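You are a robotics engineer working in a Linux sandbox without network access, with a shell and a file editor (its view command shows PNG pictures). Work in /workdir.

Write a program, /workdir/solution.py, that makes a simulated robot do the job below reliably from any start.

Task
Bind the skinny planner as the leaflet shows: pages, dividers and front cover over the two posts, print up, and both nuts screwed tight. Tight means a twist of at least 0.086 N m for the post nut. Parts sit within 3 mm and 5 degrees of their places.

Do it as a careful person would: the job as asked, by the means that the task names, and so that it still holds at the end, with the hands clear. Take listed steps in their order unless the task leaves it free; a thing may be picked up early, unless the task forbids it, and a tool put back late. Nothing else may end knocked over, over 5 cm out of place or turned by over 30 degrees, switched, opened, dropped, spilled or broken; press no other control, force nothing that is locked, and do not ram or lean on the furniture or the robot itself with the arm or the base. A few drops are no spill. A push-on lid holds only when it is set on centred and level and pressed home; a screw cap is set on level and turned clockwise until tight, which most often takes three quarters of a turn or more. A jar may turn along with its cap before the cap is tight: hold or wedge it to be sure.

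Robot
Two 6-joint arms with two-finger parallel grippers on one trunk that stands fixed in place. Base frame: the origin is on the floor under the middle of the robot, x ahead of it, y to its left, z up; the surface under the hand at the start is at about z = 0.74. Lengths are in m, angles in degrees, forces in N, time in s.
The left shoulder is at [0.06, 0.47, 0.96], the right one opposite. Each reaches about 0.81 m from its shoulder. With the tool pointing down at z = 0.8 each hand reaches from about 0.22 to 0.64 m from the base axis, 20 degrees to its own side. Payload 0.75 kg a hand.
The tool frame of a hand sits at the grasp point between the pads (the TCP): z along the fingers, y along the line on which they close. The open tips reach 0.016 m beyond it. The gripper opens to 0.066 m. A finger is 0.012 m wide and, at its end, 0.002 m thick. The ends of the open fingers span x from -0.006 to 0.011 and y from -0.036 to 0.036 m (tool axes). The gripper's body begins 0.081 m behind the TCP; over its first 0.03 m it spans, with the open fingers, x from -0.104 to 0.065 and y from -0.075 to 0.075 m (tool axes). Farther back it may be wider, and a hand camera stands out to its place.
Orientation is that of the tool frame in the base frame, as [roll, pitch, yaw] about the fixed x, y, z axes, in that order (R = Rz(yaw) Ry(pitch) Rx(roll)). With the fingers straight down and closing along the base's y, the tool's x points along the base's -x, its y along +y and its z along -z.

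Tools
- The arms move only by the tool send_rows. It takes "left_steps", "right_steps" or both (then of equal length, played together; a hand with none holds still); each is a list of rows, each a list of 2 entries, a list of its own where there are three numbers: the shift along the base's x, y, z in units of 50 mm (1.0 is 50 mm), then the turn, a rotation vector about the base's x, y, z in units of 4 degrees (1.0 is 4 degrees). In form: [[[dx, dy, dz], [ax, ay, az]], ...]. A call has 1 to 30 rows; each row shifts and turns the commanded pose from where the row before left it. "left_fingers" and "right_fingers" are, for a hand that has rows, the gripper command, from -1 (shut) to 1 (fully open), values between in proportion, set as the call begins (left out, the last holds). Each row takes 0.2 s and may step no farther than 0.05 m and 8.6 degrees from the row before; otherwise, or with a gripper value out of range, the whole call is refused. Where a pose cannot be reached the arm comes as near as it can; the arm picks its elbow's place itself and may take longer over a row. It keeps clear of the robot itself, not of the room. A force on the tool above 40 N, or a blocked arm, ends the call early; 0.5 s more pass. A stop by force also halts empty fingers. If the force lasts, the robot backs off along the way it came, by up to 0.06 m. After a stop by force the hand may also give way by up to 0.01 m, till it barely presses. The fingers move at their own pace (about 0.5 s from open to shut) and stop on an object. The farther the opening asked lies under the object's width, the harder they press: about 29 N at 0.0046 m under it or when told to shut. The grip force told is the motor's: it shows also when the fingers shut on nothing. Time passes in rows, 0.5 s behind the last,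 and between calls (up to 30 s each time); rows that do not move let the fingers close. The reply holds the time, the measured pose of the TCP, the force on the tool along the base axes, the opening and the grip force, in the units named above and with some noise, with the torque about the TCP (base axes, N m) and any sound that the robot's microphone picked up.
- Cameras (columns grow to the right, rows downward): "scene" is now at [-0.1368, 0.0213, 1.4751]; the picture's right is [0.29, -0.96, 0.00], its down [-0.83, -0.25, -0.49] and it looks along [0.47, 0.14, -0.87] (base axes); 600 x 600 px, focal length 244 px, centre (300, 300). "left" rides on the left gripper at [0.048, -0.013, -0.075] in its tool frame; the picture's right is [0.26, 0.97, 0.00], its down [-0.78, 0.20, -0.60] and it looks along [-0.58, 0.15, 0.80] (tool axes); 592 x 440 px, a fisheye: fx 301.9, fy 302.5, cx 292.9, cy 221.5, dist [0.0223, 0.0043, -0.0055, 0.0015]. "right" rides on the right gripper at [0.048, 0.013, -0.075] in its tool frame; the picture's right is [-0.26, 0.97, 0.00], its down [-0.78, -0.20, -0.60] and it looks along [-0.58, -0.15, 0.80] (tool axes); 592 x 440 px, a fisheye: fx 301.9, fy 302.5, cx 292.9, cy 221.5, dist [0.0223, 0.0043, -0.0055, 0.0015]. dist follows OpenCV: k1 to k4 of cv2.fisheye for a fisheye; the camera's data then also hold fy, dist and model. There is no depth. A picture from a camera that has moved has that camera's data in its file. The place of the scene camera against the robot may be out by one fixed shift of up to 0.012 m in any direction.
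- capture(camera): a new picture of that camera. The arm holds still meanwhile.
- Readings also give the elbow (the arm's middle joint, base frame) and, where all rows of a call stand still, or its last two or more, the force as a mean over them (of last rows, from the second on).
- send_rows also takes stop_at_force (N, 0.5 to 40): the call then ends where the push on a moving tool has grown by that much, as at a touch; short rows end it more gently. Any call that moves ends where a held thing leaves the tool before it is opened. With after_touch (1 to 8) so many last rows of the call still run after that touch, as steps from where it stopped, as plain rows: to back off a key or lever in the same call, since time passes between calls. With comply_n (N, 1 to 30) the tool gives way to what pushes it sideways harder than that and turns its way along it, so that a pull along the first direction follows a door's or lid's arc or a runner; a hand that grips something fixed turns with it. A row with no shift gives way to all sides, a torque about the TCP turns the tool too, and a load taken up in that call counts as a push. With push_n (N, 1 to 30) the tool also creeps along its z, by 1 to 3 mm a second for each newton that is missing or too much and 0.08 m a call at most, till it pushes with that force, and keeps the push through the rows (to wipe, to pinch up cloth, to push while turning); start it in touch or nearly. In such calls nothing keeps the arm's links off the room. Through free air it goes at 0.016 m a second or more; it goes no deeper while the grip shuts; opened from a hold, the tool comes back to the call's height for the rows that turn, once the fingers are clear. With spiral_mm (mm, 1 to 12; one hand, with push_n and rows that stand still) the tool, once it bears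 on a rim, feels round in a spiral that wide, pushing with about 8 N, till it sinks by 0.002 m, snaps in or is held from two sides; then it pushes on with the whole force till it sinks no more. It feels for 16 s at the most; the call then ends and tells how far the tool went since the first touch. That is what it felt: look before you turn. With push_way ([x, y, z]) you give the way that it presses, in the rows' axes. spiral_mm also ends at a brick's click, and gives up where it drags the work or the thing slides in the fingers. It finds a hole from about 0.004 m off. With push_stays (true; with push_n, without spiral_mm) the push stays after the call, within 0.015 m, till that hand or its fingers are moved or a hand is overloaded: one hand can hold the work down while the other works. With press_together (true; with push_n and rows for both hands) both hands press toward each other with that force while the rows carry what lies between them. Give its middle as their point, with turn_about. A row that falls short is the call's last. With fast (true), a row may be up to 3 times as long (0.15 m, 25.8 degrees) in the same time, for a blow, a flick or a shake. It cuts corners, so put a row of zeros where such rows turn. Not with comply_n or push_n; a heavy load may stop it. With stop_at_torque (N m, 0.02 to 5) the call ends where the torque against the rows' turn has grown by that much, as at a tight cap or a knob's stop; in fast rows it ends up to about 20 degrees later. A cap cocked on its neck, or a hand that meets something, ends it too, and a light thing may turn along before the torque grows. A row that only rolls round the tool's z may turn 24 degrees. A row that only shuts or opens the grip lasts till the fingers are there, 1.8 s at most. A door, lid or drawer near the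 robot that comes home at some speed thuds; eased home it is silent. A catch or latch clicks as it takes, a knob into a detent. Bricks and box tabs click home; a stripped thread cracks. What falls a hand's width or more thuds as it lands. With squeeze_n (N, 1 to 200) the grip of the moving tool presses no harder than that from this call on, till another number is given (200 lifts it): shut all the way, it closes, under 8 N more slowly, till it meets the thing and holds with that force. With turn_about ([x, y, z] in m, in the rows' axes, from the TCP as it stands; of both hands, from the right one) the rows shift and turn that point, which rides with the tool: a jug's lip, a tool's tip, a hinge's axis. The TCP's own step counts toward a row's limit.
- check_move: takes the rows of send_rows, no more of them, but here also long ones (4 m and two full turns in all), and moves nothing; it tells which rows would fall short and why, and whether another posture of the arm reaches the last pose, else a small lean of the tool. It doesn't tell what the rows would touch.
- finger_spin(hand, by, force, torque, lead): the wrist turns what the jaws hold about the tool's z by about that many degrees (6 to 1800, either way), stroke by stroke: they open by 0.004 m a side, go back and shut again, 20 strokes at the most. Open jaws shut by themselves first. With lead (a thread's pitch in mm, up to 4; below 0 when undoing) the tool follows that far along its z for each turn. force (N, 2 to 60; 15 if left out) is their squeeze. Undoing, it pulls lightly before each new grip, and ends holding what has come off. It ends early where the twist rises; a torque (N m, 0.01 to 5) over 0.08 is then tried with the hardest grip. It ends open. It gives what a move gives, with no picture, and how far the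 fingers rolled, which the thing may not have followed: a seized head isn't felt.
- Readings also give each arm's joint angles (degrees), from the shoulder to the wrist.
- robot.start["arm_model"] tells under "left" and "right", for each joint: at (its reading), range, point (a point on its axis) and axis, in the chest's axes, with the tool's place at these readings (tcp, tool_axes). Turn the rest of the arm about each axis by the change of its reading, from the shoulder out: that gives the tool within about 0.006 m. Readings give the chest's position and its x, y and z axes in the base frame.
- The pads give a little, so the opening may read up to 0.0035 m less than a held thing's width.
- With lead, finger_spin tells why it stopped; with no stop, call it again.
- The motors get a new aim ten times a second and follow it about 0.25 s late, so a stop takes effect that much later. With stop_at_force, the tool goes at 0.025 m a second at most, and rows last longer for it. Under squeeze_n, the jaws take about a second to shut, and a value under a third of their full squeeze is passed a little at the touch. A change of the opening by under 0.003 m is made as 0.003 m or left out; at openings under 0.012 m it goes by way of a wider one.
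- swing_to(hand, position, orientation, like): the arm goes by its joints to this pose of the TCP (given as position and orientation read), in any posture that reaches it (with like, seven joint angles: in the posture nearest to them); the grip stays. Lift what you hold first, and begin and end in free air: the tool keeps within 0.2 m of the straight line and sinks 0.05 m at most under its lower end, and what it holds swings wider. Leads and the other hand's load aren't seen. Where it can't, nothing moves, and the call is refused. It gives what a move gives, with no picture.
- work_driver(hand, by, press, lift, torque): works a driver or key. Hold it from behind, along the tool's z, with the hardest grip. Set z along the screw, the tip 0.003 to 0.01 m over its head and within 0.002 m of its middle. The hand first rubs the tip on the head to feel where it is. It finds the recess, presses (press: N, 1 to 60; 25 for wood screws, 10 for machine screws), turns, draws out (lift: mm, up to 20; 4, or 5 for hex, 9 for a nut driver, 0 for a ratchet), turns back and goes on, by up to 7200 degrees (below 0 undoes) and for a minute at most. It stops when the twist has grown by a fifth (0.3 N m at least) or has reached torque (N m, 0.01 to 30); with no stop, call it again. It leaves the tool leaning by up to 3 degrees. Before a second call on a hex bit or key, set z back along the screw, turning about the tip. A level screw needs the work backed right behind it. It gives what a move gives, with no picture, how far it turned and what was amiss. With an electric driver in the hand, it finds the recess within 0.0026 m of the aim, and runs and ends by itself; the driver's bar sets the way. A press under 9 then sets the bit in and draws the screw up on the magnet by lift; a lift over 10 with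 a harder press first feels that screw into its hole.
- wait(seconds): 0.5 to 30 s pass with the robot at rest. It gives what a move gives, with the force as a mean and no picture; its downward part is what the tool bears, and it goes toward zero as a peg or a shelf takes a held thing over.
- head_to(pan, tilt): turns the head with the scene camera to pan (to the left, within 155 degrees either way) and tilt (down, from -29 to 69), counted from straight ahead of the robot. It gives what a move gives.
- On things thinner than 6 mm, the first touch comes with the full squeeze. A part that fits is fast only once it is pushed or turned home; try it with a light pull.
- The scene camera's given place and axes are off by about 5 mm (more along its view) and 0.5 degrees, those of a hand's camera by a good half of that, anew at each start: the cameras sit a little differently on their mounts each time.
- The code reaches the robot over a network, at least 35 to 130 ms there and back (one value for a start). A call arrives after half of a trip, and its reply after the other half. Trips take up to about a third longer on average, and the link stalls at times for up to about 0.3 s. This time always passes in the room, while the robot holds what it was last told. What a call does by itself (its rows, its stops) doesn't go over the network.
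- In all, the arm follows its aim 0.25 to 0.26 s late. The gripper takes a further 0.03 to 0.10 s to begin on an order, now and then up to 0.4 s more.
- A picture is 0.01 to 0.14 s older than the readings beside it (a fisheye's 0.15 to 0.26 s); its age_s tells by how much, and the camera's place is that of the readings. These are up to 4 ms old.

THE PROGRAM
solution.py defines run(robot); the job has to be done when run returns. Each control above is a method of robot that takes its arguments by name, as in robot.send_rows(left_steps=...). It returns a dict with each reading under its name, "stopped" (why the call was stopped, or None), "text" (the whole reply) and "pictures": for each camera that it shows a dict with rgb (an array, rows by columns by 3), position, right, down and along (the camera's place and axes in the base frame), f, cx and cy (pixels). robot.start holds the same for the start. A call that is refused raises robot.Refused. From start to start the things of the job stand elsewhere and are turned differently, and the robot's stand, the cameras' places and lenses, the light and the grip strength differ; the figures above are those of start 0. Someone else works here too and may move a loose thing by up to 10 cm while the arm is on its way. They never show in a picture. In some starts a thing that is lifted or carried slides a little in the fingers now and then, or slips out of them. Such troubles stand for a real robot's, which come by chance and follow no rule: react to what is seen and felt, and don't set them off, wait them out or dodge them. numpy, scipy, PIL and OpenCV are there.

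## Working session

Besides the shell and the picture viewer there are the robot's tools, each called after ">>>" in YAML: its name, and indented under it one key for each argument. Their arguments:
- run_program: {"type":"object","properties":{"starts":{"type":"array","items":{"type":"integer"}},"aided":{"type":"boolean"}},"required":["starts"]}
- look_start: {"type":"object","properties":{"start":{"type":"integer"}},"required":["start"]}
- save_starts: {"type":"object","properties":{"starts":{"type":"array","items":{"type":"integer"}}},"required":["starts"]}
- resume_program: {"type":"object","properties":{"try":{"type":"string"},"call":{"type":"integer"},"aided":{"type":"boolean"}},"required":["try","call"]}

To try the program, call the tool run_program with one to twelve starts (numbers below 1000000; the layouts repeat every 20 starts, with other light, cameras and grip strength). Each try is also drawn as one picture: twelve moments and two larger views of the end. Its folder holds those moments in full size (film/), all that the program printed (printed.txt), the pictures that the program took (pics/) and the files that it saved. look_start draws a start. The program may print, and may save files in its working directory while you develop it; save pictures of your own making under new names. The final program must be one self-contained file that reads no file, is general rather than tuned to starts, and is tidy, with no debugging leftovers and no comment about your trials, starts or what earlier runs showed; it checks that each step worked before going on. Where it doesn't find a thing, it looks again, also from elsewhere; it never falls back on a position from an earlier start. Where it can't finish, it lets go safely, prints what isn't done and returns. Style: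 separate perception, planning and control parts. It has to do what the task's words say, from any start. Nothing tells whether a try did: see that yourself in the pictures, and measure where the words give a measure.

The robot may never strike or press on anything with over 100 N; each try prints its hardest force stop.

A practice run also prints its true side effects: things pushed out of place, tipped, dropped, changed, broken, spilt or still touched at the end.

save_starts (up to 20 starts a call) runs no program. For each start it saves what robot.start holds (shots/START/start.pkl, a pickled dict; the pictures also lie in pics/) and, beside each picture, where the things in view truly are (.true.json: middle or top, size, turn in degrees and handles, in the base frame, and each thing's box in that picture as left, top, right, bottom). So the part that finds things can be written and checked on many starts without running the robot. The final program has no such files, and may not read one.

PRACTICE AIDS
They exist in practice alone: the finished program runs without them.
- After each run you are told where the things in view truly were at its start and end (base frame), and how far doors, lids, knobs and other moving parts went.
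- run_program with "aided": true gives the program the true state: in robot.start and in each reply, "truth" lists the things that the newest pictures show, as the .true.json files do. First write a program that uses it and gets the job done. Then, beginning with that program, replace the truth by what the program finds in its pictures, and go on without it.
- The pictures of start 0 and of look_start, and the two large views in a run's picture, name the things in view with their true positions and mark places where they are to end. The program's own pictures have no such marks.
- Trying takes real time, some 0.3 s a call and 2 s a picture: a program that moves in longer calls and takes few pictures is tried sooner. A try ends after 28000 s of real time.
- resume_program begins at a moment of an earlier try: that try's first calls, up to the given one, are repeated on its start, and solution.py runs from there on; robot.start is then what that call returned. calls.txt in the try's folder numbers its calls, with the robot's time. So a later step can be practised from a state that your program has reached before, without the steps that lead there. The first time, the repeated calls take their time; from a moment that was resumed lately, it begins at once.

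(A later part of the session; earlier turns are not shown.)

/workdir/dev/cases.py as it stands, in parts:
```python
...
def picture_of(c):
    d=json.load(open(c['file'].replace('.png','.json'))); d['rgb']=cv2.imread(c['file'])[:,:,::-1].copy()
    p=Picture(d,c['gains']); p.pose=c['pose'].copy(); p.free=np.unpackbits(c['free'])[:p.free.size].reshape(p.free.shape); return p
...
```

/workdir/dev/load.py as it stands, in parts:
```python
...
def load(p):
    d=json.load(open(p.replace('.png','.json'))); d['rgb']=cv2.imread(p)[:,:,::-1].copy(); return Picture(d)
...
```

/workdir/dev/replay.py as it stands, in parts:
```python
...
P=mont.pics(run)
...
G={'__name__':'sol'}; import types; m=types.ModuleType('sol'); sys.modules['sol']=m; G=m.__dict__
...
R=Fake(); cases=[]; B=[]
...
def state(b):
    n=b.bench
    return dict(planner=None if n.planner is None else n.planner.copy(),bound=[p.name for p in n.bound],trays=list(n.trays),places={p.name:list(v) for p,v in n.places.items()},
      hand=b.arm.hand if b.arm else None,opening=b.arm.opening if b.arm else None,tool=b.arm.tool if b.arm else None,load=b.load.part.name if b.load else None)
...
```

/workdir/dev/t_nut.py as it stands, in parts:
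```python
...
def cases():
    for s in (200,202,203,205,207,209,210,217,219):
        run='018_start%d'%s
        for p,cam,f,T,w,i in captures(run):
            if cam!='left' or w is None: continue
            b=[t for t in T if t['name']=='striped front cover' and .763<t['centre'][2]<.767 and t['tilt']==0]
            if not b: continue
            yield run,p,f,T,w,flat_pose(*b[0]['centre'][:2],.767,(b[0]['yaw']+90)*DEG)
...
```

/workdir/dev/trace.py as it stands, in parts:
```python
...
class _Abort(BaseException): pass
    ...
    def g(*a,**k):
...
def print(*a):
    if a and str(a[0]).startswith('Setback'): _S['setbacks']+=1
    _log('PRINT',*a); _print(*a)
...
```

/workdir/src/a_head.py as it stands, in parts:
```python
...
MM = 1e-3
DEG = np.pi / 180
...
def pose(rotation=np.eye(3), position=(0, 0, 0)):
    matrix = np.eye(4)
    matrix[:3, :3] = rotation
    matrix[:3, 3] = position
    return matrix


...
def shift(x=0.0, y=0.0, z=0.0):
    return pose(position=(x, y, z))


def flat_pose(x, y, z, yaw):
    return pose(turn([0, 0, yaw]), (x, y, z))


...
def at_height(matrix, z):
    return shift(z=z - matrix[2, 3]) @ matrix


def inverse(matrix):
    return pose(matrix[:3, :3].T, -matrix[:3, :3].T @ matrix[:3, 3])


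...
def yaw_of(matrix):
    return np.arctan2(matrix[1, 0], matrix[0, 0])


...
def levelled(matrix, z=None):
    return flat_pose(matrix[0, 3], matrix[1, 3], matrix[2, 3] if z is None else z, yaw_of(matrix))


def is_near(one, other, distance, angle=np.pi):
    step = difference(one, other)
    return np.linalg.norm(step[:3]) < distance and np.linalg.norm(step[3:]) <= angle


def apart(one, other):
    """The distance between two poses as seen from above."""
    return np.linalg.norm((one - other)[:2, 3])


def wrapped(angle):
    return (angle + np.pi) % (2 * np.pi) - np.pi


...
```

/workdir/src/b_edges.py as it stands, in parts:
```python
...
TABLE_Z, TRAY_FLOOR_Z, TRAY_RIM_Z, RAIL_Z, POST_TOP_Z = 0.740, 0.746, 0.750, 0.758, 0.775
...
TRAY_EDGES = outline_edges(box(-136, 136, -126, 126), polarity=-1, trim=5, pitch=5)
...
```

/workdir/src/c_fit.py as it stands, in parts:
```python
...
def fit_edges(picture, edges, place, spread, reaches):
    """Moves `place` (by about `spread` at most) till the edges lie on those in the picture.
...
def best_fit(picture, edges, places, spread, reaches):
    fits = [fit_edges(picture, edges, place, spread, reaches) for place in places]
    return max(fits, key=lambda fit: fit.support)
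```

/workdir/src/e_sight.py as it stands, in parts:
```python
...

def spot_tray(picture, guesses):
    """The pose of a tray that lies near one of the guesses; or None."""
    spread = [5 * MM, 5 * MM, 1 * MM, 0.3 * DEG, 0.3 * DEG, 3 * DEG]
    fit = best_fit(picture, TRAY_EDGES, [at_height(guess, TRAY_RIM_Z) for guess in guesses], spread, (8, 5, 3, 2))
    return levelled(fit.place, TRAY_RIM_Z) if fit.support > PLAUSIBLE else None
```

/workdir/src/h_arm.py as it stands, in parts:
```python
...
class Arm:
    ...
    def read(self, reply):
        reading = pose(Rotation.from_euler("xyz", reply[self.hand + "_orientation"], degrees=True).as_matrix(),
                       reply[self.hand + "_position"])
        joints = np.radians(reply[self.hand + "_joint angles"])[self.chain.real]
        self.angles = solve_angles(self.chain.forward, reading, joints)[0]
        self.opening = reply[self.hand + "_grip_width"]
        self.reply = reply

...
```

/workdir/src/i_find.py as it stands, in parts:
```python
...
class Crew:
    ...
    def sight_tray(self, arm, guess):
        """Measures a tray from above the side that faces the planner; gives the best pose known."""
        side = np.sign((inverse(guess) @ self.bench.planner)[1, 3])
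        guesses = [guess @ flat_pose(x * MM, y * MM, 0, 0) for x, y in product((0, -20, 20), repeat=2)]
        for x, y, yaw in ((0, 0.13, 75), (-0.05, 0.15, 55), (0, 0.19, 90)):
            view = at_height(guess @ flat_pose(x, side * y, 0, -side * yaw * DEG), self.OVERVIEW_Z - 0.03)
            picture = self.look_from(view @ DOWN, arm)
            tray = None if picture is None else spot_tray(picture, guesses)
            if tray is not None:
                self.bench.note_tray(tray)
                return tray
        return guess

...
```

```bash
cd /workdir; cat dev/replay.py dev/cases.py dev/load.py dev/trace.py; cat dev/t_tray.py; ls dev/cases | head -50; ls runs | tail -30
```

```text
"""replay.py RUN : replays a traced run offline and stores the arguments of its perception calls in RUN/cases.pkl"""
import sys,os,pickle,tempfile,copy
sys.path.insert(0,'/workdir/dev')
import numpy as np,cv2,mont
run=sys.argv[1]; D='/workdir/runs/'+run
L=[]
with open(D+'/log.pkl','rb') as f:
    while True:
        try: L.append(pickle.load(f))
        except EOFError: break
P=mont.pics(run)
class End(BaseException): pass
class Fake:
    class Refused(Exception): pass
    def __init__(s): s.start=L[0][2]; s.i=0; s.p=0; s.truth=[]
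    def __getattr__(s,name):
        def call(**k):
            s.i+=1
            if s.i>=len(L): raise End
            n,k0,r=L[s.i]
            if n!=name: print('DIVERGED',s.i,n,name); raise End
            if isinstance(r,str): raise s.Refused(r[8:])
            if n=='capture':
                s.p+=1; r=copy.deepcopy(r); r['pictures'][k['camera']]['rgb']=cv2.imread(P[s.p])[:,:,::-1].copy(); s.truth=r.get('truth',[])
            return r
        return call
os.chdir(tempfile.mkdtemp())
G={'__name__':'sol'}; import types; m=types.ModuleType('sol'); sys.modules['sol']=m; G=m.__dict__
exec(compile(open(D+'/solution.py').read(),'sol','exec'),G)
G['_print']=lambda *a:None
R=Fake(); cases=[]; B=[]
init=G['Picture'].__init__
def pinit(s,data,gains=1.0): init(s,data,gains); s.gains=gains; s.p=R.p; s.truth=R.truth
G['Picture'].__init__=pinit
def state(b):
    n=b.bench
    return dict(planner=None if n.planner is None else n.planner.copy(),bound=[p.name for p in n.bound],trays=list(n.trays),places={p.name:list(v) for p,v in n.places.items()},
      hand=b.arm.hand if b.arm else None,opening=b.arm.opening if b.arm else None,tool=b.arm.tool if b.arm else None,load=b.load.part.name if b.load else None)
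def hook(name):
    f=getattr(G['Binder'],name)
    def g(b,picture,*a):
        c=dict(kind=name,run=run,p=picture.p,file=P[picture.p],gains=picture.gains,pose=picture.pose.copy(),free=np.packbits(picture.free),truth=picture.truth,before=state(b),args=[x.name if hasattr(x,'name') else x for x in a])
        r=f(b,picture,*a); c.update(result=r,after=state(b),pose_after=picture.pose.copy()); cases.append(c); return r
    setattr(G['Binder'],name,g)
for n in ('sight_planner','measure','post_frame','note_if_bound'):
    if hasattr(G['Binder'],n): hook(n)
binit=G['Binder'].__init__
def bi(b,r): binit(b,r); B.append(b)
G['Binder'].__init__=bi
try: G['run'](R)
except End: pass
b=B[0]
models={a.hand:dict(errors=a.model.errors,mount=a.model.mount) for a in b.arms}
pickle.dump(dict(cases=cases,models=models),open('/workdir/dev/cases/%s.pkl'%run,'wb')); print(run,R.i,len(L),len(cases))
exec(open('/workdir/dev/load.py').read())
cv2.setNumThreads(1)
PARTS={p.name:p for p in [BACK_COVER,*LEAFLET_ORDER,NUT]}
def all_cases(kind=None,pat='*'):
    out=[]
    for f in sorted(glob.glob('/workdir/dev/cases/%s.pkl'%pat)):
        out+=[c for c in pickle.load(open(f,'rb'))['cases'] if kind is None or c['kind']==kind]
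    return out
def picture_of(c):
    d=json.load(open(c['file'].replace('.png','.json'))); d['rgb']=cv2.imread(c['file'])[:,:,::-1].copy()
    p=Picture(d,c['gains']); p.pose=c['pose'].copy(); p.free=np.unpackbits(c['free'])[:p.free.size].reshape(p.free.shape); return p
def true_pose(c,name,z=0):
    t=[t for t in c['truth'] if t['name']==NAMES[name]]
    if not t: return None
    T=flat_pose(*t[0]['centre'][:2],z,(t[0]['yaw']+90)*DEG)
    return T@shift(-5.5*MM) if 'divider' in name else T
import json,glob,pickle,sys,os
for _f in sorted(glob.glob('/workdir/src/*.py')): exec(compile(open(_f).read(),_f,'exec'))
from scipy.optimize import least_squares
np.set_printoptions(precision=2,suppress=True,linewidth=200)
def load(p):
    d=json.load(open(p.replace('.png','.json'))); d['rgb']=cv2.imread(p)[:,:,::-1].copy(); return Picture(d)
def toolT(r,h): return pose(Rotation.from_euler('xyz',r[h+'_orientation'],degrees=True).as_matrix(),r[h+'_position'])
def show(T): return '%s %s'%(np.round(T[:3,3]*1e3,1),np.round(Rotation.from_matrix(T[:3,:3]).as_euler('xyz',degrees=True),2))
def overlay(pic,T,M,im=None,k=2,col=(255,0,0)):
    if im is None: im=cv2.resize(pic.image.clip(0,255).astype(np.uint8),None,fx=k,fy=k,interpolation=cv2.INTER_CUBIC)
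    for u in pic.project(carry(T,edge_points(M,T))): cv2.circle(im,tuple(np.round((u+.5)*k-.5).astype(int)),0,col,2)
    return im
def tile(ims,cols,out='/workdir/m.png'):
    h=max(i.shape[0] for i in ims); w=max(i.shape[1] for i in ims)
    W=np.zeros((h*((len(ims)+cols-1)//cols),w*cols,3),np.uint8)
    for k,i in enumerate(ims): W[(k//cols)*h:(k//cols)*h+i.shape[0],(k%cols)*w:(k%cols)*w+i.shape[1]]=i.clip(0,255)
    cv2.imwrite(out,W[:,:,::-1])
def rect(pic,T,xr,yr,res,z=0):
    X,Y=np.meshgrid(np.arange(xr[0],xr[1],res),np.arange(yr[1],yr[0],-res))
    return pic.sample(pic.project(carry(T,np.stack([X,Y,np.full_like(X,z)],-1)))).clip(0,255).astype(np.uint8)
def readlog(run):
    out=[]
    with open(f'/workdir/runs/{run}/log.pkl','rb') as f:
        while True:
            try: out.append(pickle.load(f))
            except EOFError: return out
NAMES={'back cover':'back cover','note pages':'note page block','teal divider':'teal tab divider','week pages':'week page block','orange divider':'orange tab divider','month pages':'month page block','front cover':'striped front cover'}
def truth(s,cam='scene'): return json.load(open(f'/workdir/shots/{s}/pics/000_{cam}.true.json'))['things']
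def start(s): return pickle.load(open(f'/workdir/shots/{s}/start.pkl','rb'))
def true_place(T,part):
    t=[t for t in T if t['name']==NAMES[part.name]]
    return flat_pose(*t[0]['centre'][:2],t[0]['foot_top_z'][0]+part.thickness,(t[0]['yaw']+90)*DEG) if t else None
def all_truth(s):
    T=[]
    for c in ('scene','left','right'):
        for t in truth(s,c):
            if not any(u['name']==t['name'] and np.hypot(*np.subtract(u['centre'],t['centre'])[:2])<.02 for u in T): T.append(t)
    return T
def told_mount(cam):
    s=1 if cam=='left' else -1
    return pose(nearest_rotation(np.array([[.26*s,.97,0],[-.78,.2*s,-.6],[-.58,.15*s,.8]]).T),[.048,-.013*s,-.075])
def captures(run):
    """(p index, camera, file, truth, opening, call)"""
    sys.path.insert(0,'/workdir/dev'); import mont
    L=readlog(run); P=mont.pics(run); p=0; w={'left':.066,'right':.066}; out=[]
    for i,(n,k,r) in enumerate(L):
        if isinstance(r,dict):
            for h in w: w[h]=r.get(h+'_grip_width',w[h])
        if n=='capture':
            p+=1; out.append((p,k['camera'],P[p],r.get('truth',[]),w.get(k['camera']),i))
    return out
def load_hand(f,cam,w):
    pic=load(f)
    if cam!='scene': hide_fingers(pic,told_mount(cam),w)
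    g=white_balance(load(os.path.dirname(f)+f"/000_{cam}.png")); pic.image*=g.astype(np.float32); pic.ceiling=255*g
    return pic
import pickle as _pickle, time as _time, traceback as _tb
cv2.setNumThreads(1)
np.set_printoptions(precision=1,suppress=True,linewidth=220)
class _Abort(BaseException): pass
_CAP_T,_CAP_S=1500,7
_S={'setbacks':0,'t':0.,'pic':0,'depth':0,'call':0,'truth':[]}
_out=None
def _log(*a):
    _out.write('%6.1f c%-4d p%-3d '%(_S['t'],_S['call'],_S['pic'])+'  '*_S['depth']+' '.join(str(x) for x in a)+'\n'); _out.flush()
def _sh(x):
    if isinstance(x,np.ndarray) and x.shape==(4,4):
        if x[2,2]<0: return 'T'+_sh(x@DOWN)
        return '<%.1f %.1f %.1f|%.1f %.1f %.1f>'%(*(x[:3,3]*1e3),*Rotation.from_matrix(x[:3,:3]).as_euler('xyz',degrees=True))
    if isinstance(x,Part): return x.name
    if isinstance(x,Arm): return x.hand
    if isinstance(x,Fit): return 'fit %.2f %s'%(x.support,_sh(x.place))
    if isinstance(x,Leg): return 'leg %.1f %s hold%s %s->%s %s'%(x.cost,x.arm.hand,_sh(x.hold),_sh(x.start),_sh(x.end),'last' if x.onward is None else 'relay')
    if isinstance(x,Stroke): return '.'
    if isinstance(x,Slide): return 'slide %.1f %s %s'%(x.cost,_sh(x.grip),_sh(x.way))
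    if isinstance(x,(list,tuple)) and len(x)>6: return '[%d]'%len(x)
    if isinstance(x,(list,tuple)): return '['+', '.join(_sh(y) for y in x)+']'
    if isinstance(x,(float,np.floating)): return '%.4g'%x
    if isinstance(x,(Picture,Binder,np.ndarray,Landmark)) or callable(x): return '.'
    return str(x)
def _wrap(owner,name,enter=False,extra=None,quiet=False):
    f=owner[name] if isinstance(owner,dict) else getattr(owner,name)
    def g(*a,**k):
        args=' '.join(s for s in map(_sh,a) if s!='.')
        if enter: _log('>',name,args)
        _S['depth']+=enter; t=_time.process_time()
        try: r=f(*a,**k)
        except Exception as e: _S['depth']-=enter; _log('!',name,type(e).__name__,e); raise
        _S['depth']-=enter; t=_time.process_time()-t
        if quiet and not r: return r
        if not enter or r is not None or extra: _log('=',name,'' if enter else args,'->',_sh(r),extra(*a) if extra else '','(%.0fs cpu)'%t if t>2 and not enter else '')
        return r
    if isinstance(owner,dict): owner[name]=g
    else: setattr(owner,name,g)
def _st(b,*a):
    A=b.arm; r=A.reply
    return 'tool%s w%.1f F%s'%(_sh(A.tool),A.opening*1e3,r[A.hand+'_wrist_force'])+(' grip'+_sh(b.load.grip) if b.load else '')
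for _n in ('sight_sheet','sight_held','sight_posts','sight_nuts','spot_sheets','spot_nuts','spot_tray','sight_stack'): _wrap(globals(),_n)
for _n in ('bind_sheet','fit_nut','survey','find','thread_sheet','set_nut','has_nut','screw_down','put_down','wedge_planner','slide_planner','slide_home','overview'): _wrap(Binder,_n,True)
_wrap(Binder,'calibrate',True,lambda b,p:'err %s mount %s miss %.2f'%(b.arm.model.errors[:12]/DEG,b.arm.model.errors[12:15]*1e3,b.arm.model.worst_miss(b.arm.model.landmarks[-1])*1e3))
for _n in ('pick','look_with_load','lower_and_let_go'): _wrap(Binder,_n,False,_st)
for _n in ('choose_leg','choose_slide','sight_tray'): _wrap(Binder,_n)
_wrap(Binder,'note_if_bound',quiet=True)
_fn=Binder.face_nut
def _face_nut(b,post,stroke):
    _S['all']=True
    try: _fn(b,post,stroke)
    finally: _S['all']=False
    _log('= face_nut nut in tool',(inverse(b.arm.tool)@b.nut_place(post))[:3,3]*1e3,'z %.1f'%(b.arm.tool[2,3]*1e3),'planner',_sh(b.bench.planner))
Binder.face_nut=_face_nut
_tn=Binder.turn_nut
def _turn_nut(b,post,stroke):
    A=b.arm; send=A.send; left=b.bench.thread_left[post]; o=[]
    def spy(aims,**k):
        if 'stop_at_torque' in k: o.append('z%.1f w%.1f F%s T%.2f'%(A.tool[2,3]*1e3,A.opening*1e3,A.reply[A.hand+'_wrist_force'],A.reply[A.hand+'_wrist_torque'][2]))
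        r=send(aims,**k)
        if 'stop_at_torque' in k: o.append('-> z%.1f w%.1f F%s T%.2f'%(A.tool[2,3]*1e3,A.opening*1e3,A.reply[A.hand+'_wrist_force'],A.reply[A.hand+'_wrist_torque'][2]))
        return r
    A.send=spy; r='ERR'
    try: r=_tn(b,post,stroke); return r
    finally:
        del A.send
        _log('= turn_nut %d/%d t%.3f p%d %s left %d'%((left-b.bench.thread_left[post])/DEG,stroke.angle/DEG+.01,stroke.torque,stroke.press,{True:'STOP',False:'free'}.get(r,r),b.bench.thread_left[post]/DEG),' '.join(o).replace(', ',' '))
Binder.turn_nut=_turn_nut
_wrap(globals(),'sight_round_post')
_wrap(Arm,'set_on',False,lambda A,goal,p:'err %s'%(difference(A.tool,goal)*[1e3,1e3,1e3,57,57,57]))
_print=print
def print(*a):
    if a and str(a[0]).startswith('Setback'): _S['setbacks']+=1
    _log('PRINT',*a); _print(*a)
def _truth(T):
    out=[]
    for t in T:
        n=t['name']
        if not any(w in n for w in ('cover','block','divider','nut','tray','leaflet')): continue
        same=[u for u in _S['truth'] if u['name']==n]
        u=min(same,key=lambda u:np.linalg.norm(np.subtract(u['centre'],t['centre']))) if same else None
        d=np.linalg.norm(np.subtract(u['centre'],t['centre'])) if u else 9
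        if u is None or (n=='post nut' and len(same)<2 and d>.1): _S['truth'].append(dict(t)); new=True
        else:
            new=d>.0025 or abs((u['yaw']-t['yaw']+180)%360-180)>2 or abs(u['tilt']-t['tilt'])>2 or (_S.get('all') and (n=='back cover' or (n=='post nut' and t['centre'][2]>.765)))
            if new: u.update(t)
        if new: out.append('%s(%d,%d,%d|%d,t%d)'%(''.join(w[:4] for w in n.split()[:2]),*np.round(np.array(t['centre'])*1e3),t['yaw']+90,t['tilt']))
    if out: _log('TRUE',' '.join(out))
class Recorder:
    def __init__(s,robot):
        s._r=robot; s.start=robot.start; s.Refused=robot.Refused; s._f=open('log.pkl','wb'); s._put('start',{},robot.start)
    def _put(s,name,k,r):
        if isinstance(r,dict) and name!='start' and r.get('pictures'):
            r=dict(r,pictures={c:{k_:v for k_,v in p.items() if k_!='rgb'} for c,p in r['pictures'].items()})
        _pickle.dump((name,k,r),s._f); s._f.flush()
    def __getattr__(s,name):
        def call(**k):
            _S['call']+=1
            if _S['t']>_CAP_T or _S['setbacks']>_CAP_S: raise _Abort('cap')
            try: r=getattr(s._r,name)(**k)
            except s.Refused as e: s._put(name,k,'Refused '+str(e)); _log('REFUSED',name,e); raise
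            s._put(name,k,r); _S['t']=r.get('time',_S['t']); _S['pic']+=name=='capture'
            if name=='capture': _truth(r.get('truth',[]))
            odd=[l for l in r['text'].split('\n') if not l.startswith(('left','right','chest','head','time','truth','taken','every row','stops so far'))]
            if odd and 'torque grew' not in odd[0]: _log('NOTE',name,' / '.join(odd)[:260])
            return r
        return call
_run=run
def run(robot):
    global _out
    _out=open('trace.txt','w')
    try: _run(Recorder(robot))
    except _Abort: _log('ABORTED by dev cap'); print('ABORTED by dev cap')
    except Exception: _log(_tb.format_exc()); raise
    _log('end cpu %.0f'%_time.process_time())
exec(open('/workdir/dev/load.py').read())
import time
ims=[]
for s in map(int,sys.argv[1:]):
    d=start(s); T=all_truth(s); o='%2d'%s
    TR=[flat_pose(*t['centre'][:2],.75,(t['yaw']+90)*DEG) for t in T if 'cover tray' in t['name']]
    for cam in ('scene','left','right'):
        pic=Picture(d['pictures'][cam])
        if cam!='scene': hide_fingers(pic,inverse(toolT(d,cam))@pic.pose,.066)
        o+=' | '+cam
        for part in LEAFLET_ORDER[1::2]:
          for p in spot_sheets(pic,part,.761)[:1]:
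            fs=[fit_edges(pic, TRAY.edges, at_height(p @ shift(-.015,y * MM),TRAY_RIM_Z),[5 * MM, 5 * MM, 3 * MM, 1 * DEG, 1 * DEG, 3 * DEG], (8, 5, 3, 2)) for y in (-86,0,86)]
            fs.sort(key=lambda f:-f.support); f=fs[0]; t=TR[0]
            o+=' %3.0f/%1.0f s%.2f(%.2f)'%(np.linalg.norm((t-f.place)[:2,3])*1e3,abs(wrapped(yaw_of(t)-yaw_of(f.place)))/DEG,f.support,fs[1].support)
    print(o)
018_start200.pkl
018_start202.pkl
018_start203.pkl
018_start205.pkl
018_start207.pkl
018_start209.pkl
018_start210.pkl
018_start214.pkl
018_start217.pkl
018_start219.pkl
019_start8.pkl
013_start8
014_start28
014_start8
015_start28
015_start48
015_start68
015_start8
016_start0
017_start100
017_start103
017_start110
017_start117
018_start200
018_start202
018_start203
018_start205
018_start207
018_start209
018_start210
018_start214
018_start217
018_start219
019_start6
019_start7
019_start8
019_start9
020_start6
020_start7
020_start8
020_start9
```

```bash
cd /workdir; cat dev/x10.py; cat dev/nv.sh dev/tv.sh dev/build.py; ls runs/020_start7; grep -n "tray" runs/020_start7/trace.txt | cut -c1-220 | head -20
```

```text
# bare-post tightening experiment
_CAP_T=900
def _work(b):
    key=round(b.robot.start['left_position'][0],4); V={0.3419: 0, 0.4047: 1, 0.3547: 2, 0.4125: 3}.get(key,0)
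    _log('VARIANT',V)
    b.persist(3,b.meet_planner)
    for part in LEAFLET_ORDER[:2]: b.persist(3,b.meet_sheet,part)
    post=0
    b.persist(3,b.fit_nut,post)
    if V==0: return b.persist(2,b.park)
    def more():
        b.has_nut(post); b.reach_for_nut(post)
        if V==1:
            for _ in range(6): b.regrip_and_turn(post,Stroke(25*DEG,3*DEG,.115,8))
        if V==2:
            for _ in range(8): b.regrip_and_turn(post,Stroke(25*DEG,3*DEG,.16,12,12*MM))
        if V==3:
            for tq in (.09,.12,.15):
                b.face_nut(post,TIGHTENING[0][0])
                r=b.robot.finger_spin(hand=b.arm.hand,by=60,force=30,torque=tq,lead=.7); b.arm.read(r); b.arm.aim,b.arm.bias=b.arm.angles.copy(),np.zeros(6); b.arm.grip(opening_for(NUT))
        b.face_nut(post,TIGHTENING[0][0]); b.let_go()
    b.persist(1,more); b.persist(2,b.park)
Binder.work=_work
_ga=grip_at
def grip_at(part,hold,depth): return _ga(part,hold,2.5*MM if part is BACK_COVER else depth)
#!/bin/bash
# nv.sh RUN [width]: nut stage view
sed -n '/> fit_nut/,$p' /workdir/runs/$1/trace.txt | grep -v -E "choose_slide|spot_tray|> slide_planner|sight_round_post|sight_posts|sight_held|^.{18} *! |look_with_load|choose_leg|sight_nuts" | sed -e 's/ c[0-9]* */ /; s/|-*0\.0 -*0\.0 /|/g; s/ -> None//; s/  */ /g; s/backcove/B/g; s/postnut/N/g; s/,t0)/)/g; s/= face_nut nut in tool/face/; s/planner </P</; s/= turn_nut/TURN/; s/,757|/|/g; s/ F\[[^ ]* [^ ]* / F[/g' | cut -c1-${2:-150}
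#!/bin/bash
# tv.sh RUN from to : compact trace view
sed -n "${2:-1},${3:-9999}p" /workdir/runs/$1/trace.txt | sed -e 's/ F\[[^]]*\]//; s/ c[0-9]* */ /; s/|0\.0 0\.0 /|/g; s/|-0\.0 -*0\.0 /|/g; s/|0\.0 -0\.0 /|/g; s/ -> None//; s/  */ /g; s/hold<0.0 0.0 0.0|0.0>/hold0/' | cut -c1-${4:-200}
import sys,glob
s='\n\n'.join(open(f).read().strip('\n')+'\n' for f in sorted(glob.glob('/workdir/src/*.py')))
for f in sys.argv[1:]: s+='\n\n'+open(f).read()
open('/workdir/solution.py','w').write(s); compile(s,'solution.py','exec'); print(len(s.splitlines()),'lines')
calls.txt
film
film.png
log.pkl
pics
printed.txt
solution.py
trace.txt
1:   1.2 c2    p1   TRUE backcove(446,244,757|-10,t0) notepage(410,509,760|3,t0) tealtab(385,-57,759|-5,t0) weekpage(413,424,760|3,t0) orantab(401,114,759|-5,t0) montpage(406,595,760|3,t0) strifron(388,29,759|-5,t0) post
37:  64.6 c51   p20    = spot_tray [12] -> <401.7 506.5 750.0|0.0 0.0 2.3>  
57: 100.6 c79   p33    = spot_tray [12] -> <375.7 36.3 750.0|0.0 0.0 -5.2>  
62: 111.5 c84   p34      = spot_tray [9] -> None  
63: 113.7 c87   p35      = spot_tray [9] -> <376.8 17.3 750.0|0.0 0.0 -5.7>  
64: 113.7 c87   p35      = sight_tray left <375.7 36.3 750.0|0.0 0.0 -5.2> -> <376.8 17.3 750.0|0.0 0.0 -5.7>  
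68: 135.5 c102  p38        TRUE backcove(335,195,757|-13,t0) tealtab(385,-65,759|-5,t0) orantab(401,107,759|-5,t0) strifron(388,21,759|-5,t0) postnut(283,32,751|174,t0) covetray(373,22,749|-5,t0)
166: 379.3 c242  p72  PRINT Setback: the planner has left its place by the tray.
```

```bash
cd /workdir; cat > dev/replay_tray.py <<'E'
"""replay_tray.py RUN : stores the spot_tray calls of a traced run"""
import sys,os,pickle,tempfile,copy
src=open('/workdir/dev/replay.py').read()
src=src[:src.index("def state(b)")]
exec(src)
f0=G['spot_tray']
def st(picture,guesses):
    r=f0(picture,guesses)
    cases.append(dict(kind='tray',run=run,p=picture.p,file=P[picture.p],gains=picture.gains,pose=picture.pose.copy(),free=np.packbits(picture.free),truth=picture.truth,guesses=guesses,result=r)); return r
G['spot_tray']=st
try: G['run'](R)
except End: pass
pickle.dump(dict(cases=cases),open('/workdir/dev/cases/tray_%s.pk'%run,'wb')); print(run,R.i,len(L),len(cases))
E
time (ls runs | grep -E "^(018|019|020)" | xargs -P2 -n1 timeout 560 python dev/replay_tray.py)
```

```text
018_start202 735 736 4
018_start200 772 773 4
018_start203 702 703 6
018_start205 805 806 8
018_start209 722 723 7
018_start207 935 936 8
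018_start210 819 820 4
018_start214 1401 1402 2
018_start217 770 771 5
019_start6 168 169 5
Still running in the background as job /tmp/bash_jobs.1000/0ebdfd28223b (pid 8334).
```

```bash
cd /workdir; cat > dev/t_tray2.py <<'E'
exec(open('/workdir/dev/cases.py').read())
C=[c for f in sorted(glob.glob('/workdir/dev/cases/tray_*.pk')) for c in pickle.load(open(f,'rb'))['cases']]
spread = [5 * MM, 5 * MM, 1 * MM, 0.3 * DEG, 0.3 * DEG, 3 * DEG]
for i,c in enumerate(C):
    pic=picture_of(c); g=c['guesses']
    fits=sorted([fit_edges(pic,TRAY_EDGES,at_height(x,TRAY_RIM_Z),spread,(8,5,3,2)) for x in g],key=lambda f:-f.support)
    T=[flat_pose(*t['centre'][:2],.75,(t['yaw']+90)*DEG) for t in c['truth'] if 'tray' in t['name']]
    t=min(T,key=lambda t:apart(t,fits[0].place)) if T else None
    o=''
    seen=[]
    for f in fits:
        if any(is_near(f.place,s,2*MM) for s in seen): continue
        seen.append(f.place)
        if len(seen)<=3 and t is not None: d=inverse(t)@f.place; o+=' | %.2f (%.0f %.0f %.1f)'%(f.support,d[0,3]*1e3,d[1,3]*1e3,wrapped(yaw_of(d)*2)/2/DEG)
    print(i,c['run'][:3],c['run'][9:],c['p'],c['file'].split('_')[-1][:1],len(g),o)
E
python dev/t_tray2.py
```

```text
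0 018 200 24 l 12  | 0.95 (7 1 0.7) | 0.29 (7 -85 1.1) | 0.27 (6 86 0.5)
1 018 200 35 r 12  | 0.98 (-2 7 0.7) | 0.28 (-1 -87 0.5) | 0.26 (-3 99 0.3)
2 018 200 133 l 9  | 0.85 (5 2 0.7) | 0.59 (27 2 0.7) | 0.56 (-13 2 0.7)
3 018 200 155 l 9  | 0.82 (4 1 0.7) | 0.65 (20 1 0.7) | 0.56 (-15 1 0.6)
4 018 202 27 l 12  | 0.91 (-4 -2 -0.6) | 0.36 (-5 -95 -0.5) | 0.32 (0 166 -2.7)
5 018 202 38 r 12  | 0.93 (1 -2 -1.3) | 0.37 (0 -97 -1.2) | 0.20 (3 88 -1.5)
6 018 202 133 l 9  | 0.83 (-3 -2 -0.6) | 0.69 (11 -2 -0.6) | 0.58 (-24 -2 -0.5)
7 018 202 163 l 9  | 0.83 (-3 -2 -0.5) | 0.68 (11 -2 -0.5) | 0.59 (-23 -2 -0.5)
8 018 203 18 l 12  | 0.98 (1 5 0.5) | 0.36 (1 92 0.6) | 0.35 (2 -84 0.3)
9 018 203 29 r 12  | 1.00 (6 -4 -0.8) | 0.36 (5 -99 -1.0) | 0.25 (5 -92 -0.9)
10 018 203 72 l 9  | 0.99 (7 3 0.7) | 0.72 (7 13 0.6) | 0.62 (21 3 0.7)
11 018 203 101 l 9  | 0.98 (7 3 0.6) | 0.60 (23 4 0.6) | 0.54 (7 20 0.5)
12 018 203 122 l 9  | 0.98 (6 3 0.4) | 0.59 (23 3 0.5) | 0.50 (6 26 0.4)
13 018 203 140 l 9  | 0.98 (7 4 0.4) | 0.63 (23 4 0.4) | 0.51 (7 21 0.3)
14 018 205 28 l 12  | 0.98 (7 8 0.8) | 0.44 (8 -83 0.6) | 0.34 (6 93 0.9)
15 018 205 41 r 12  | 1.00 (-0 -4 -0.5) | 0.31 (-1 -91 -0.4) | 0.22 (-2 -181 -0.7)
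16 018 205 113 l 9  | 0.99 (14 6 1.2) | 0.61 (4 6 1.3) | 0.49 (-19 6 1.2)
17 018 205 166 l 9  | 0.99 (14 6 1.4) | 0.61 (30 6 1.4) | 0.50 (-6 5 1.4)
18 018 205 195 l 9  | 0.36 (13 47 1.1) | 0.32 (13 67 1.0) | 0.20 (13 19 -0.4)
19 018 205 198 l 9  | 0.35 (14 48 1.3) | 0.33 (13 67 1.2) | 0.11 (24 24 -4.2)
20 018 205 199 l 9  | 0.36 (14 48 1.0) | 0.36 (13 19 -0.3) | 0.34 (13 67 1.0)
21 018 205 201 l 9  | 0.66 (13 16 1.1) | 0.33 (13 47 1.1) | 0.27 (12 68 1.0)
22 018 207 26 l 12  | 0.90 (6 -5 -0.7) | 0.31 (5 -90 -0.7) | 0.30 (7 83 -0.6)
23 018 207 38 r 12  | 0.99 (1 5 0.0) | 0.37 (1 -89 0.1) | 0.32 (1 -81 0.1)
24 018 207 78 l 9  | 0.99 (3 -4 -0.7) | 0.59 (16 -4 -0.6) | 0.48 (-19 -4 -0.6)
25 018 207 105 l 9  | 0.95 (3 -4 -0.6) | 0.63 (19 -4 -0.6) | 0.49 (-18 -4 -0.5)
26 018 207 127 l 9  | 0.98 (3 -4 -0.6) | 0.67 (3 7 -0.7) | 0.60 (18 -4 -0.6)
27 018 207 175 l 9  | 0.97 (4 -5 -0.7) | 0.57 (21 -5 -0.6) | 0.49 (-17 -5 -0.6)
28 018 207 222 l 9  | 0.98 (3 -5 -0.6) | 0.56 (21 -5 -0.6) | 0.49 (-17 -5 -0.6)
29 018 207 271 l 9  | 0.96 (3 -5 -0.6) | 0.58 (18 -5 -0.6) | 0.49 (-17 -5 -0.6)
30 018 209 24 l 12  | 0.99 (-5 5 0.2) | 0.37 (-5 93 0.2) | 0.32 (-5 -85 -0.1)
31 018 209 37 r 12  | 1.00 (7 -1 -0.6) | 0.37 (6 -95 -0.6) | 0.30 (6 -89 -0.5)
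32 018 209 87 l 9  | 0.99 (-0 5 0.1) | 0.71 (-0 16 0.1) | 0.59 (-10 5 0.1)
33 018 209 93 l 9  | 0.98 (-0 5 0.1) | 0.56 (15 5 0.1) | 0.49 (-20 5 0.1)
34 018 209 119 l 9  | 0.98 (-3 8 0.3) | 0.68 (11 8 0.3) | 0.57 (-25 8 0.3)
35 018 209 156 l 9  | 0.96 (-4 8 0.3) | 0.67 (-17 8 0.3) | 0.65 (11 8 0.3)
36 018 209 168 l 9  | 0.98 (-3 8 0.2) | 0.70 (12 8 0.2) | 0.67 (-16 8 0.3)
37 018 210 28 l 12  | 0.97 (5 -1 0.2) | 0.39 (6 -88 0.3) | 0.35 (5 86 0.2)
38 018 210 39 r 12  | 1.00 (11 -0 -0.3) | 0.40 (10 -95 -0.4) | 0.19 (10 -177 -0.3)
39 018 210 100 l 9  | 0.98 (0 -2 -0.7) | 0.62 (31 -3 -0.7) | 0.59 (1 12 -0.6)
40 018 210 138 l 9  | 0.89 (2 -3 0.2) | 0.55 (18 -3 0.3) | 0.51 (2 6 0.3)
41 018 214 22 l 12  | 0.99 (-12 -7 -1.2) | 0.38 (-14 -92 -1.4) | 0.37 (-10 80 -1.1)
42 018 214 33 r 12  | 1.00 (-14 8 -0.0) | 0.32 (-14 -88 0.3) | 0.20 (-15 187 0.1)
43 018 217 36 l 12  | 1.00 (-2 -4 -0.5) | 0.39 (-3 -90 -0.7) | 0.37 (-1 81 -0.5)
44 018 217 50 r 12  | 0.99 (2 3 0.4) | 0.37 (3 -91 0.4) | 0.30 (3 -85 0.4)
45 018 217 125 l 9  | 0.99 (-7 -6 -0.4) | 0.79 (-7 5 -0.4) | 0.48 (-7 23 -0.4)
46 018 217 150 l 9  | 0.99 (-9 -6 -0.6) | 0.52 (-9 -25 -0.6) | 0.52 (-8 13 -0.7)
47 018 217 163 l 9  | 0.99 (-8 -6 -0.5) | 0.52 (-7 20 -0.6) | 0.51 (13 -6 -0.6)
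48 019 6 24 l 12  | 0.91 (-4 6 -0.0) | 0.30 (-4 94 0.1) | 0.23 (-4 -80 -0.3)
49 019 6 37 r 12  | 1.00 (-6 8 -0.2) | 0.32 (-6 -79 -0.2) | 0.22 (-7 -168 -0.3)
50 019 6 38 l 9  | 0.82 (-3 8 0.1) | 0.55 (12 8 0.1) | 0.44 (-24 8 0.1)
51 019 6 43 l 9  | 0.83 (-3 8 0.1) | 0.55 (13 8 0.1) | 0.46 (-23 8 0.1)
52 019 6 47 l 9  | 0.83 (-3 8 0.1) | 0.55 (12 8 0.1) | 0.46 (-23 8 0.1)
```

```bash
cd /workdir; sleep 120; cat /tmp/bash_jobs.1000/0ebdfd28223b/stdout | tail -9; python - <<'E'
import re
p='/workdir/src/e_sight.py'; s=open(p).read()
old=s[s.index("def spot_tray("):]
new='''def spot_tray(picture, guesses):
    """The pose of a tray that lies near one of the guesses; or None. It's slid about till all sides fit."""
    spread, reaches = [5 * MM, 5 * MM, 1 * MM, 0.3 * DEG, 0.3 * DEG, 3 * DEG], (8, 5, 3, 2)
    fit = best_fit(picture, TRAY_EDGES, [at_height(guess, TRAY_RIM_Z) for guess in guesses], spread, reaches)
    for x, y in ((0, 1), (1, 0), (0, 1)):
        slid = [levelled(fit.place @ shift(x * way, y * way), TRAY_RIM_Z) for way in np.arange(-56, 57, 7) * MM]
        fit = best_fit(picture, TRAY_EDGES, slid, spread, reaches)
    return levelled(fit.place, TRAY_RIM_Z) if fit.support > 0.7 else None
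'''
s=s.replace(old,new); open(p,'w').write(s)
p='/workdir/src/i_find.py'; s=open(p).read()
s=s.replace("""        guesses = [guess @ flat_pose(x * MM, y * MM, 0, 0) for x, y in product((0, -20, 20), repeat=2)]
""","""        guesses = [guess @ flat_pose(0, 0, 0, yaw * DEG) for yaw in (0, -4, 4)]
""")
open(p,'w').write(s)
E
cat > dev/t_tray3.py <<'E'
exec(open('/workdir/dev/cases.py').read())
import time
C=[c for f in sorted(glob.glob('/workdir/dev/cases/tray_*.pk')) for c in pickle.load(open(f,'rb'))['cases']]
o=[];t0=time.process_time()
for i,c in enumerate(C):
    pic=picture_of(c); g=c['guesses']
    if len(g)==9: g=[g[0]@flat_pose(0,0,0,y*DEG) for y in (0,-4,4)]
    r=spot_tray(pic,g)
    T=[flat_pose(*t['centre'][:2],.75,(t['yaw']+90)*DEG) for t in c['truth'] if 'tray' in t['name']]
    if r is None: o.append('%d None'%i); continue
    t=min(T,key=lambda t:apart(t,r)); d=inverse(t)@r
    f=fit_edges(pic,TRAY_EDGES,r,[5*MM,5*MM,MM,.3*DEG,.3*DEG,3*DEG],(3,2))
    o.append('%d %s/%d %.2f(%.0f %.0f)'%(i,c['run'][9:],c['p'],f.support,d[0,3]*1e3,d[1,3]*1e3))
print(' | '.join(o),(time.process_time()-t0)/len(C))
E
python dev/t_tray3.py
```

```text
019_start6 168 169 5
018_start219 811 812 5
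019_start7 166 167 3
019_start9 165 166 3
020_start6 287 288 4
019_start8 178 179 3
020_start7 246 247 4
020_start8 260 261 5
020_start9 290 291 5
0 200/24 0.95(7 1) | 1 200/35 0.98(-2 7) | 2 200/133 0.84(5 2) | 3 200/155 0.82(4 1) | 4 202/27 0.92(-4 -2) | 5 202/38 0.93(1 -2) | 6 202/133 0.83(-3 -2) | 7 202/163 0.84(-3 -2) | 8 203/18 0.98(1 5) | 9 203/29 1.00(6 -4) | 10 203/72 0.99(7 3) | 11 203/101 0.98(7 3) | 12 203/122 0.98(6 3) | 13 203/140 0.98(7 4) | 14 205/28 0.98(7 8) | 15 205/41 1.00(-0 -4) | 16 205/113 0.99(14 6) | 17 205/166 0.99(14 6) | 18 205/195 0.99(14 6) | 19 205/198 0.99(15 4) | 20 205/199 0.99(14 7) | 21 205/201 0.99(14 6) | 22 207/26 0.90(6 -5) | 23 207/38 0.99(1 5) | 24 207/78 0.99(3 -4) | 25 207/105 0.96(3 -4) | 26 207/127 0.98(3 -4) | 27 207/175 0.97(4 -5) | 28 207/222 0.98(3 -5) | 29 207/271 0.96(3 -5) | 30 209/24 0.99(-5 5) | 31 209/37 1.00(7 -1) | 32 209/87 0.99(-0 5) | 33 209/93 0.98(-0 5) | 34 209/119 0.98(-3 8) | 35 209/156 0.96(-4 8) | 36 209/168 0.98(-3 8) | 37 210/28 0.97(5 -1) | 38 210/39 1.00(11 -0) | 39 210/100 0.98(0 -3) | 40 210/138 0.89(2 -3) | 41 214/22 0.99(-12 -7) | 42 214/33 1.00(-14 8) | 43 217/36 1.00(-2 -4) | 44 217/50 0.99(2 3) | 45 217/125 0.99(-7 -6) | 46 217/150 0.99(-9 -6) | 47 217/163 0.99(-8 -6) | 48 219/19 1.00(-5 2) | 49 219/30 0.94(-6 6) | 50 219/119 0.99(-2 -2) | 51 219/142 0.99(-4 2) | 52 219/195 0.99(-7 3) | 53 6/24 0.91(-4 6) | 54 6/37 1.00(-6 8) | 55 6/38 0.82(-3 8) | 56 6/43 0.83(-3 8) | 57 6/47 0.83(-3 8) | 58 7/25 0.90(6 -5) | 59 7/38 1.00(2 5) | 60 7/39 0.96(4 -4) | 61 8/26 0.99(1 7) | 62 8/40 0.96(-6 9) | 63 8/41 0.79(2 6) | 64 9/21 1.00(-4 7) | 65 9/34 0.98(7 0) | 66 9/35 0.98(0 4) | 67 6/25 0.96(-4 7) | 68 6/36 1.00(-7 8) | 69 6/38 0.82(-4 8) | 70 6/69 0.81(-3 9) | 71 7/20 0.93(7 -3) | 72 7/33 0.99(2 5) |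 73 7/34 0.92(5 -3) | 74 7/35 0.99(5 -3) | 75 8/22 1.00(0 6) | 76 8/35 0.95(-6 9) | 77 8/37 0.84(1 6) | 78 8/65 0.85(1 5) | 79 8/69 0.85(0 5) | 80 9/22 1.00(-4 8) | 81 9/34 1.00(7 -0) | 82 9/36 0.97(1 3) | 83 9/53 0.99(2 3) | 84 9/66 0.97(2 3) 0.4779694616117646
```

```bash
cd /workdir; cat dev/nuts.py; python dev/nuts.py 018_start200 | cut -c1-170 | head -70
```

```text
"""nuts.py RUN : compact table of the nut stage"""
import sys,re
L=open('/workdir/runs/%s/trace.txt'%sys.argv[1]).read().split('\n')
on=False; st={}; row=None
def T(l):
    d={}
    for m in re.finditer(r'(\w+)\((-?\d+),(-?\d+),(-?\d+)\|(-?\d+),t(\d+)\)',l):
        d.setdefault(m.group(1),[]).append(tuple(map(int,m.groups()[1:])))
    return d
hold=''
for l in L:
    if '> fit_nut' in l: on=True
    if not on or len(l)<20: continue
    t,c,p=l.split()[:3]; b=' '.join(l.split()[3:])
    if b.startswith('TRUE'):
        d=T(b); s=''
        if 'backcove' in d: st['b']=d['backcove'][0]
        bb=st.get('b',(0,0,0,0,0))
        for k in d:
            if 'tray' in k or 'leaf' in k: s+=' %s%s'%(k,d[k][0][:2]+d[k][0][3:4])
        if row or 'backcove' in d or s:
            n=' '.join('n(%d,%d,%d|%d t%d)'%(*x[:3],(x[3]-bb[3])%360,x[4]) for x in d.get('postnut',[]) if x[2]>760 or x[4]>5)
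            print(row or t+' '+p,'b(%d,%d|%d)'%(bb[0],bb[1],bb[3]),n,s); row=None
    elif b.startswith('= take_hold'):
        m=re.search(r'nut \S* ?(\d+) .*T<(\S+) (\S+) (\S+)\|.*w(\S+) F(\[.*?\])',b)
        hold='P%s(%s %s %s) w%s F%s'%m.groups() if m else b
    elif b.startswith('= turn_nut'):
        m=re.search(r'turn_nut (\S+) (\S+) (\S+) -> \[(\S+), (\w+)\] Tz (\S+)',b)
        row='%s %s %s %3d/%3d %s Tz%s'%(t,p,hold.replace(', ',' '),float(m.group(4))*57.3,float(m.group(1))*57.3,'STOP' if m.group(5)=='True' else '    ',m.group(6))
    elif re.match(r'> fit_nut|PRINT|NOTE|= sight_nut_on|= screw_down|> screw_down|> slide_home|= set_on',b):
        print(t,p,re.sub(r'\|-?0\.0 -?0\.0 ','|',b)[:120])
740.3 p131 > fit_nut 0
770.9 p135 b(360,343|170)  
825.4 p137 = set_on left T<398.1 318.1 793.9|106.5> -> None err [-1.5 0.1 -3.2 0.3 1. 0. ]
825.4 p137 > screw_down T<396.6 318.3 789.9|106.5> 6
831.5 p137 P0(397.7 317.4 789.8) w13.8 F[0.9 -0.4 7.6] 270/269      Tz0.15 b(357,344|169) n(388,319,776|54 t0) 
844.2 p138 P6(397.8 319.6 787.0) w13.8 F[5.9 -1.3 2.7] 270/269      Tz0.14 b(357,346|168) n(389,320,775|146 t0) 
856.1 p139 P6(398.5 319.6 787.2) w13.8 F[6.8 -1.5 2.1] 269/269      Tz0.16 b(359,344|166) n(389,317,775|239 t0) 
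868.9 p140 P6(397.9 318.7 787.7) w13.8 F[6.6 -2.2 3.0] 269/269      Tz0.16 b(358,346|167) n(389,320,774|331 t0) 
881.3 p141 P6(396.0 318.6 787.6) w13.8 F[-3.4 2.7 2.8] 270/269      Tz0.16 b(357,345|166) n(387,318,774|63 t0) 
892.6 p142 P6(397.5 318.2 787.1) w13.8 F[2.7 -0.9 3.5] 269/269      Tz0.20 b(357,345|166) n(388,319,773|157 t0) 
902.3 p143 P6(395.3 319.7 786.1) w13.8 F[-2.2 1.8 -0.4] 269/269      Tz0.20 b(358,345|166) n(389,318,772|249 t0) 
915.0 p144 P6(397.0 317.8 786.8) w13.6 F[4.4 -0.8 1.1]  91/ 90      Tz0.15 b(359,345|166) n(389,319,772|160 t0) 
928.0 p145 P6(395.4 318.6 787.5) w13.8 F[-3.1 2.2 1.3]  91/ 90      Tz0.12 b(358,344|165) n(388,317,772|70 t0) 
940.7 p146 P6(397.3 318.7 788.2) w13.8 F[-2.1 2.1 6.0]  90/ 90      Tz0.16 b(359,343|164) n(389,315,772|343 t0) 
949.2 p147 P6(396.7 318.2 787.8) w13.6 F[1.6 0.7 6.6]  30/ 90 STOP Tz-0.15 b(360,342|166) n(390,315,772|315 t0) 
954.9 p148 P6(396.8 319.0 787.8) w13.6 F[-5.2 1.7 8.4]  11/ 90 STOP Tz-0.16 b(362,342|163) n(391,314,772|311 t0) 
957.2 p149 = screw_down -> True
964.3 p153 = sight_nut_on_post <398.9 314.8 776.8|106.0> -> <397.7 314.0 774.8|106.0>
964.3 p153 > fit_nut 1
995.1 p157 b(356,348|-9) n(324,372,772|312 t0)  pagetray(310, 518, -2)
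1043.8 p161 = set_on left T<401.7 359.5 792.6|112.8> -> None err [-1.3 0.4 -1.7 0. 0.4 -0.2]
1046.5 p162 b(353,349|-8) n(320,372,772|311 t0) n(367,380,828|324 t0) 
1083.0 p162 = set_on left T<398.7 360.4 792.6|112.8> -> None err [-2.9 0.1 -4.3 -0.1 0.5 0.1]
1083.0 p162 > screw_down T<395.8 360.5 788.6|112.8> 6
1090.7 p162 P0(396.7 361.6 787.9) w13.8 F[1.0 1.1 5.8] 267/269      Tz0.12 b(350,350|-10) n(388,363,776|53 t0) 
1103.4 p163 P6(398.2 361.6 786.6) w13.4 F[8.9 -2.9 0.1] 267/269      Tz0.16 b(349,349|-11) n(388,361,775|144 t0) 
1113.3 p164 P6(396.9 361.5 787.2) w13.8 F[7.6 -2.1 1.1] 267/269      Tz0.22 b(349,349|-11) n(388,361,775|233 t0) 
1124.5 p165 P6(396.4 361.1 786.4) w13.8 F[8.1 -2.4 0.0] 267/269      Tz0.20 b(349,349|-11) n(387,361,774|323 t0) 
1135.6 p166 P6(396.7 361.2 787.3) w13.6 F[7.6 -0.8 -0.5] 267/269      Tz0.11 b(349,349|-11) n(388,361,773|52 t0) 
1146.9 p167 P6(396.5 359.9 787.1) w13.6 F[7.8 -2.2 1.6] 267/269      Tz0.13 b(347,349|-11) n(386,360,773|140 t0) 
1159.5 p168 P6(395.7 360.7 786.4) w13.6 F[9.0 -2.4 1.6] 268/269      Tz0.10 b(348,349|-11) n(387,360,772|230 t0) 
1174.4 p169 P6(395.7 360.2 787.1) w13.6 F[7.9 -2.4 1.9]  90/ 90      Tz0.18 b(347,349|-11) n(386,360,772|139 t0) 
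1186.9 p170 P6(395.7 360.8 787.5) w13.6 F[7.8 -1.1 1.4]  91/ 90      Tz0.10 b(346,348|-12) n(385,359,772|49 t0) 
1200.7 p171 P6(395.2 359.9 787.1) w13.4 F[2.5 0.2 1.9]  90/ 90      Tz0.18 b(346,349|-11) n(385,361,772|317 t0) 
1209.3 p172 P6(395.0 361.3 786.9) w13.4 F[3.9 -0.2 3.1]  28/ 90 STOP Tz-0.09 b(348,351|-12) n(317,377,772|312 t0) n(387,362,772|298 t0) 
1216.5 p173 P6(394.5 361.3 787.3) w13.8 F[-2.1 2.2 8.9]  36/ 90 STOP Tz-0.17 b(349,352|-12) n(318,377,772|312 t0) n(388,362,772|297 t0)  pagetray(310, 521, -2)
1223.7 p174 P6(395.3 361.9 786.3) w13.8 F[1.2 1.9 8.4]  32/ 90 STOP Tz-0.13 b(349,351|-13) n(318,377,772|312 t0) n(388,362,772|297 t0) 
1226.2 p175 = screw_down -> True
1231.7 p177 = sight_nut_on_post <393.1 360.7 776.8|112.4> -> <394.6 360.9 780.6|112.4>
1231.7 p177 PRINT Setback: the nut doesn't sit tight on its post.
1231.7 p177 > fit_nut 1
1233.3 p179 = sight_nut_on_post <393.2 360.9 776.8|112.5> -> <394.6 360.8 784.0|112.5>
1244.6 p179 > screw_down T<394.6 360.8 794.0|112.5> 10.36
1246.2 p179 PRINT Setback: the fingers didn't close on the nut on its post.
1250.3 p179 > fit_nut 1
1251.8 p180 = sight_nut_on_post <393.1 360.8 776.8|112.4> -> <394.6 360.7 783.5|112.4>
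1257.9 p180 > screw_down T<394.6 360.7 793.5|112.4> 9.643
1259.5 p180 PRINT Setback: the fingers didn't close on the nut on its post.
1263.6 p180 > fit_nut 1
1265.1 p181 = sight_nut_on_post <392.8 360.5 776.8|112.4> -> <394.2 360.3 783.6|112.4>
1273.8 p181 > screw_down T<394.2 360.3 793.6|112.4> 9.643
1275.3 p181 PRINT Setback: the fingers didn't close on the nut on its post.
1279.4 p181 > fit_nut 1
1281.0 p183 = sight_nut_on_post <393.2 361.3 776.8|112.5> -> <394.7 361.3 782.5|112.5>
1292.3 p183 > screw_down T<394.7 361.3 792.5|112.5> 8.214
1293.9 p183 PRINT Setback: the fingers didn't close on the nut on its post.
1293.9 p183 PRINT ABORTED by dev cap
```

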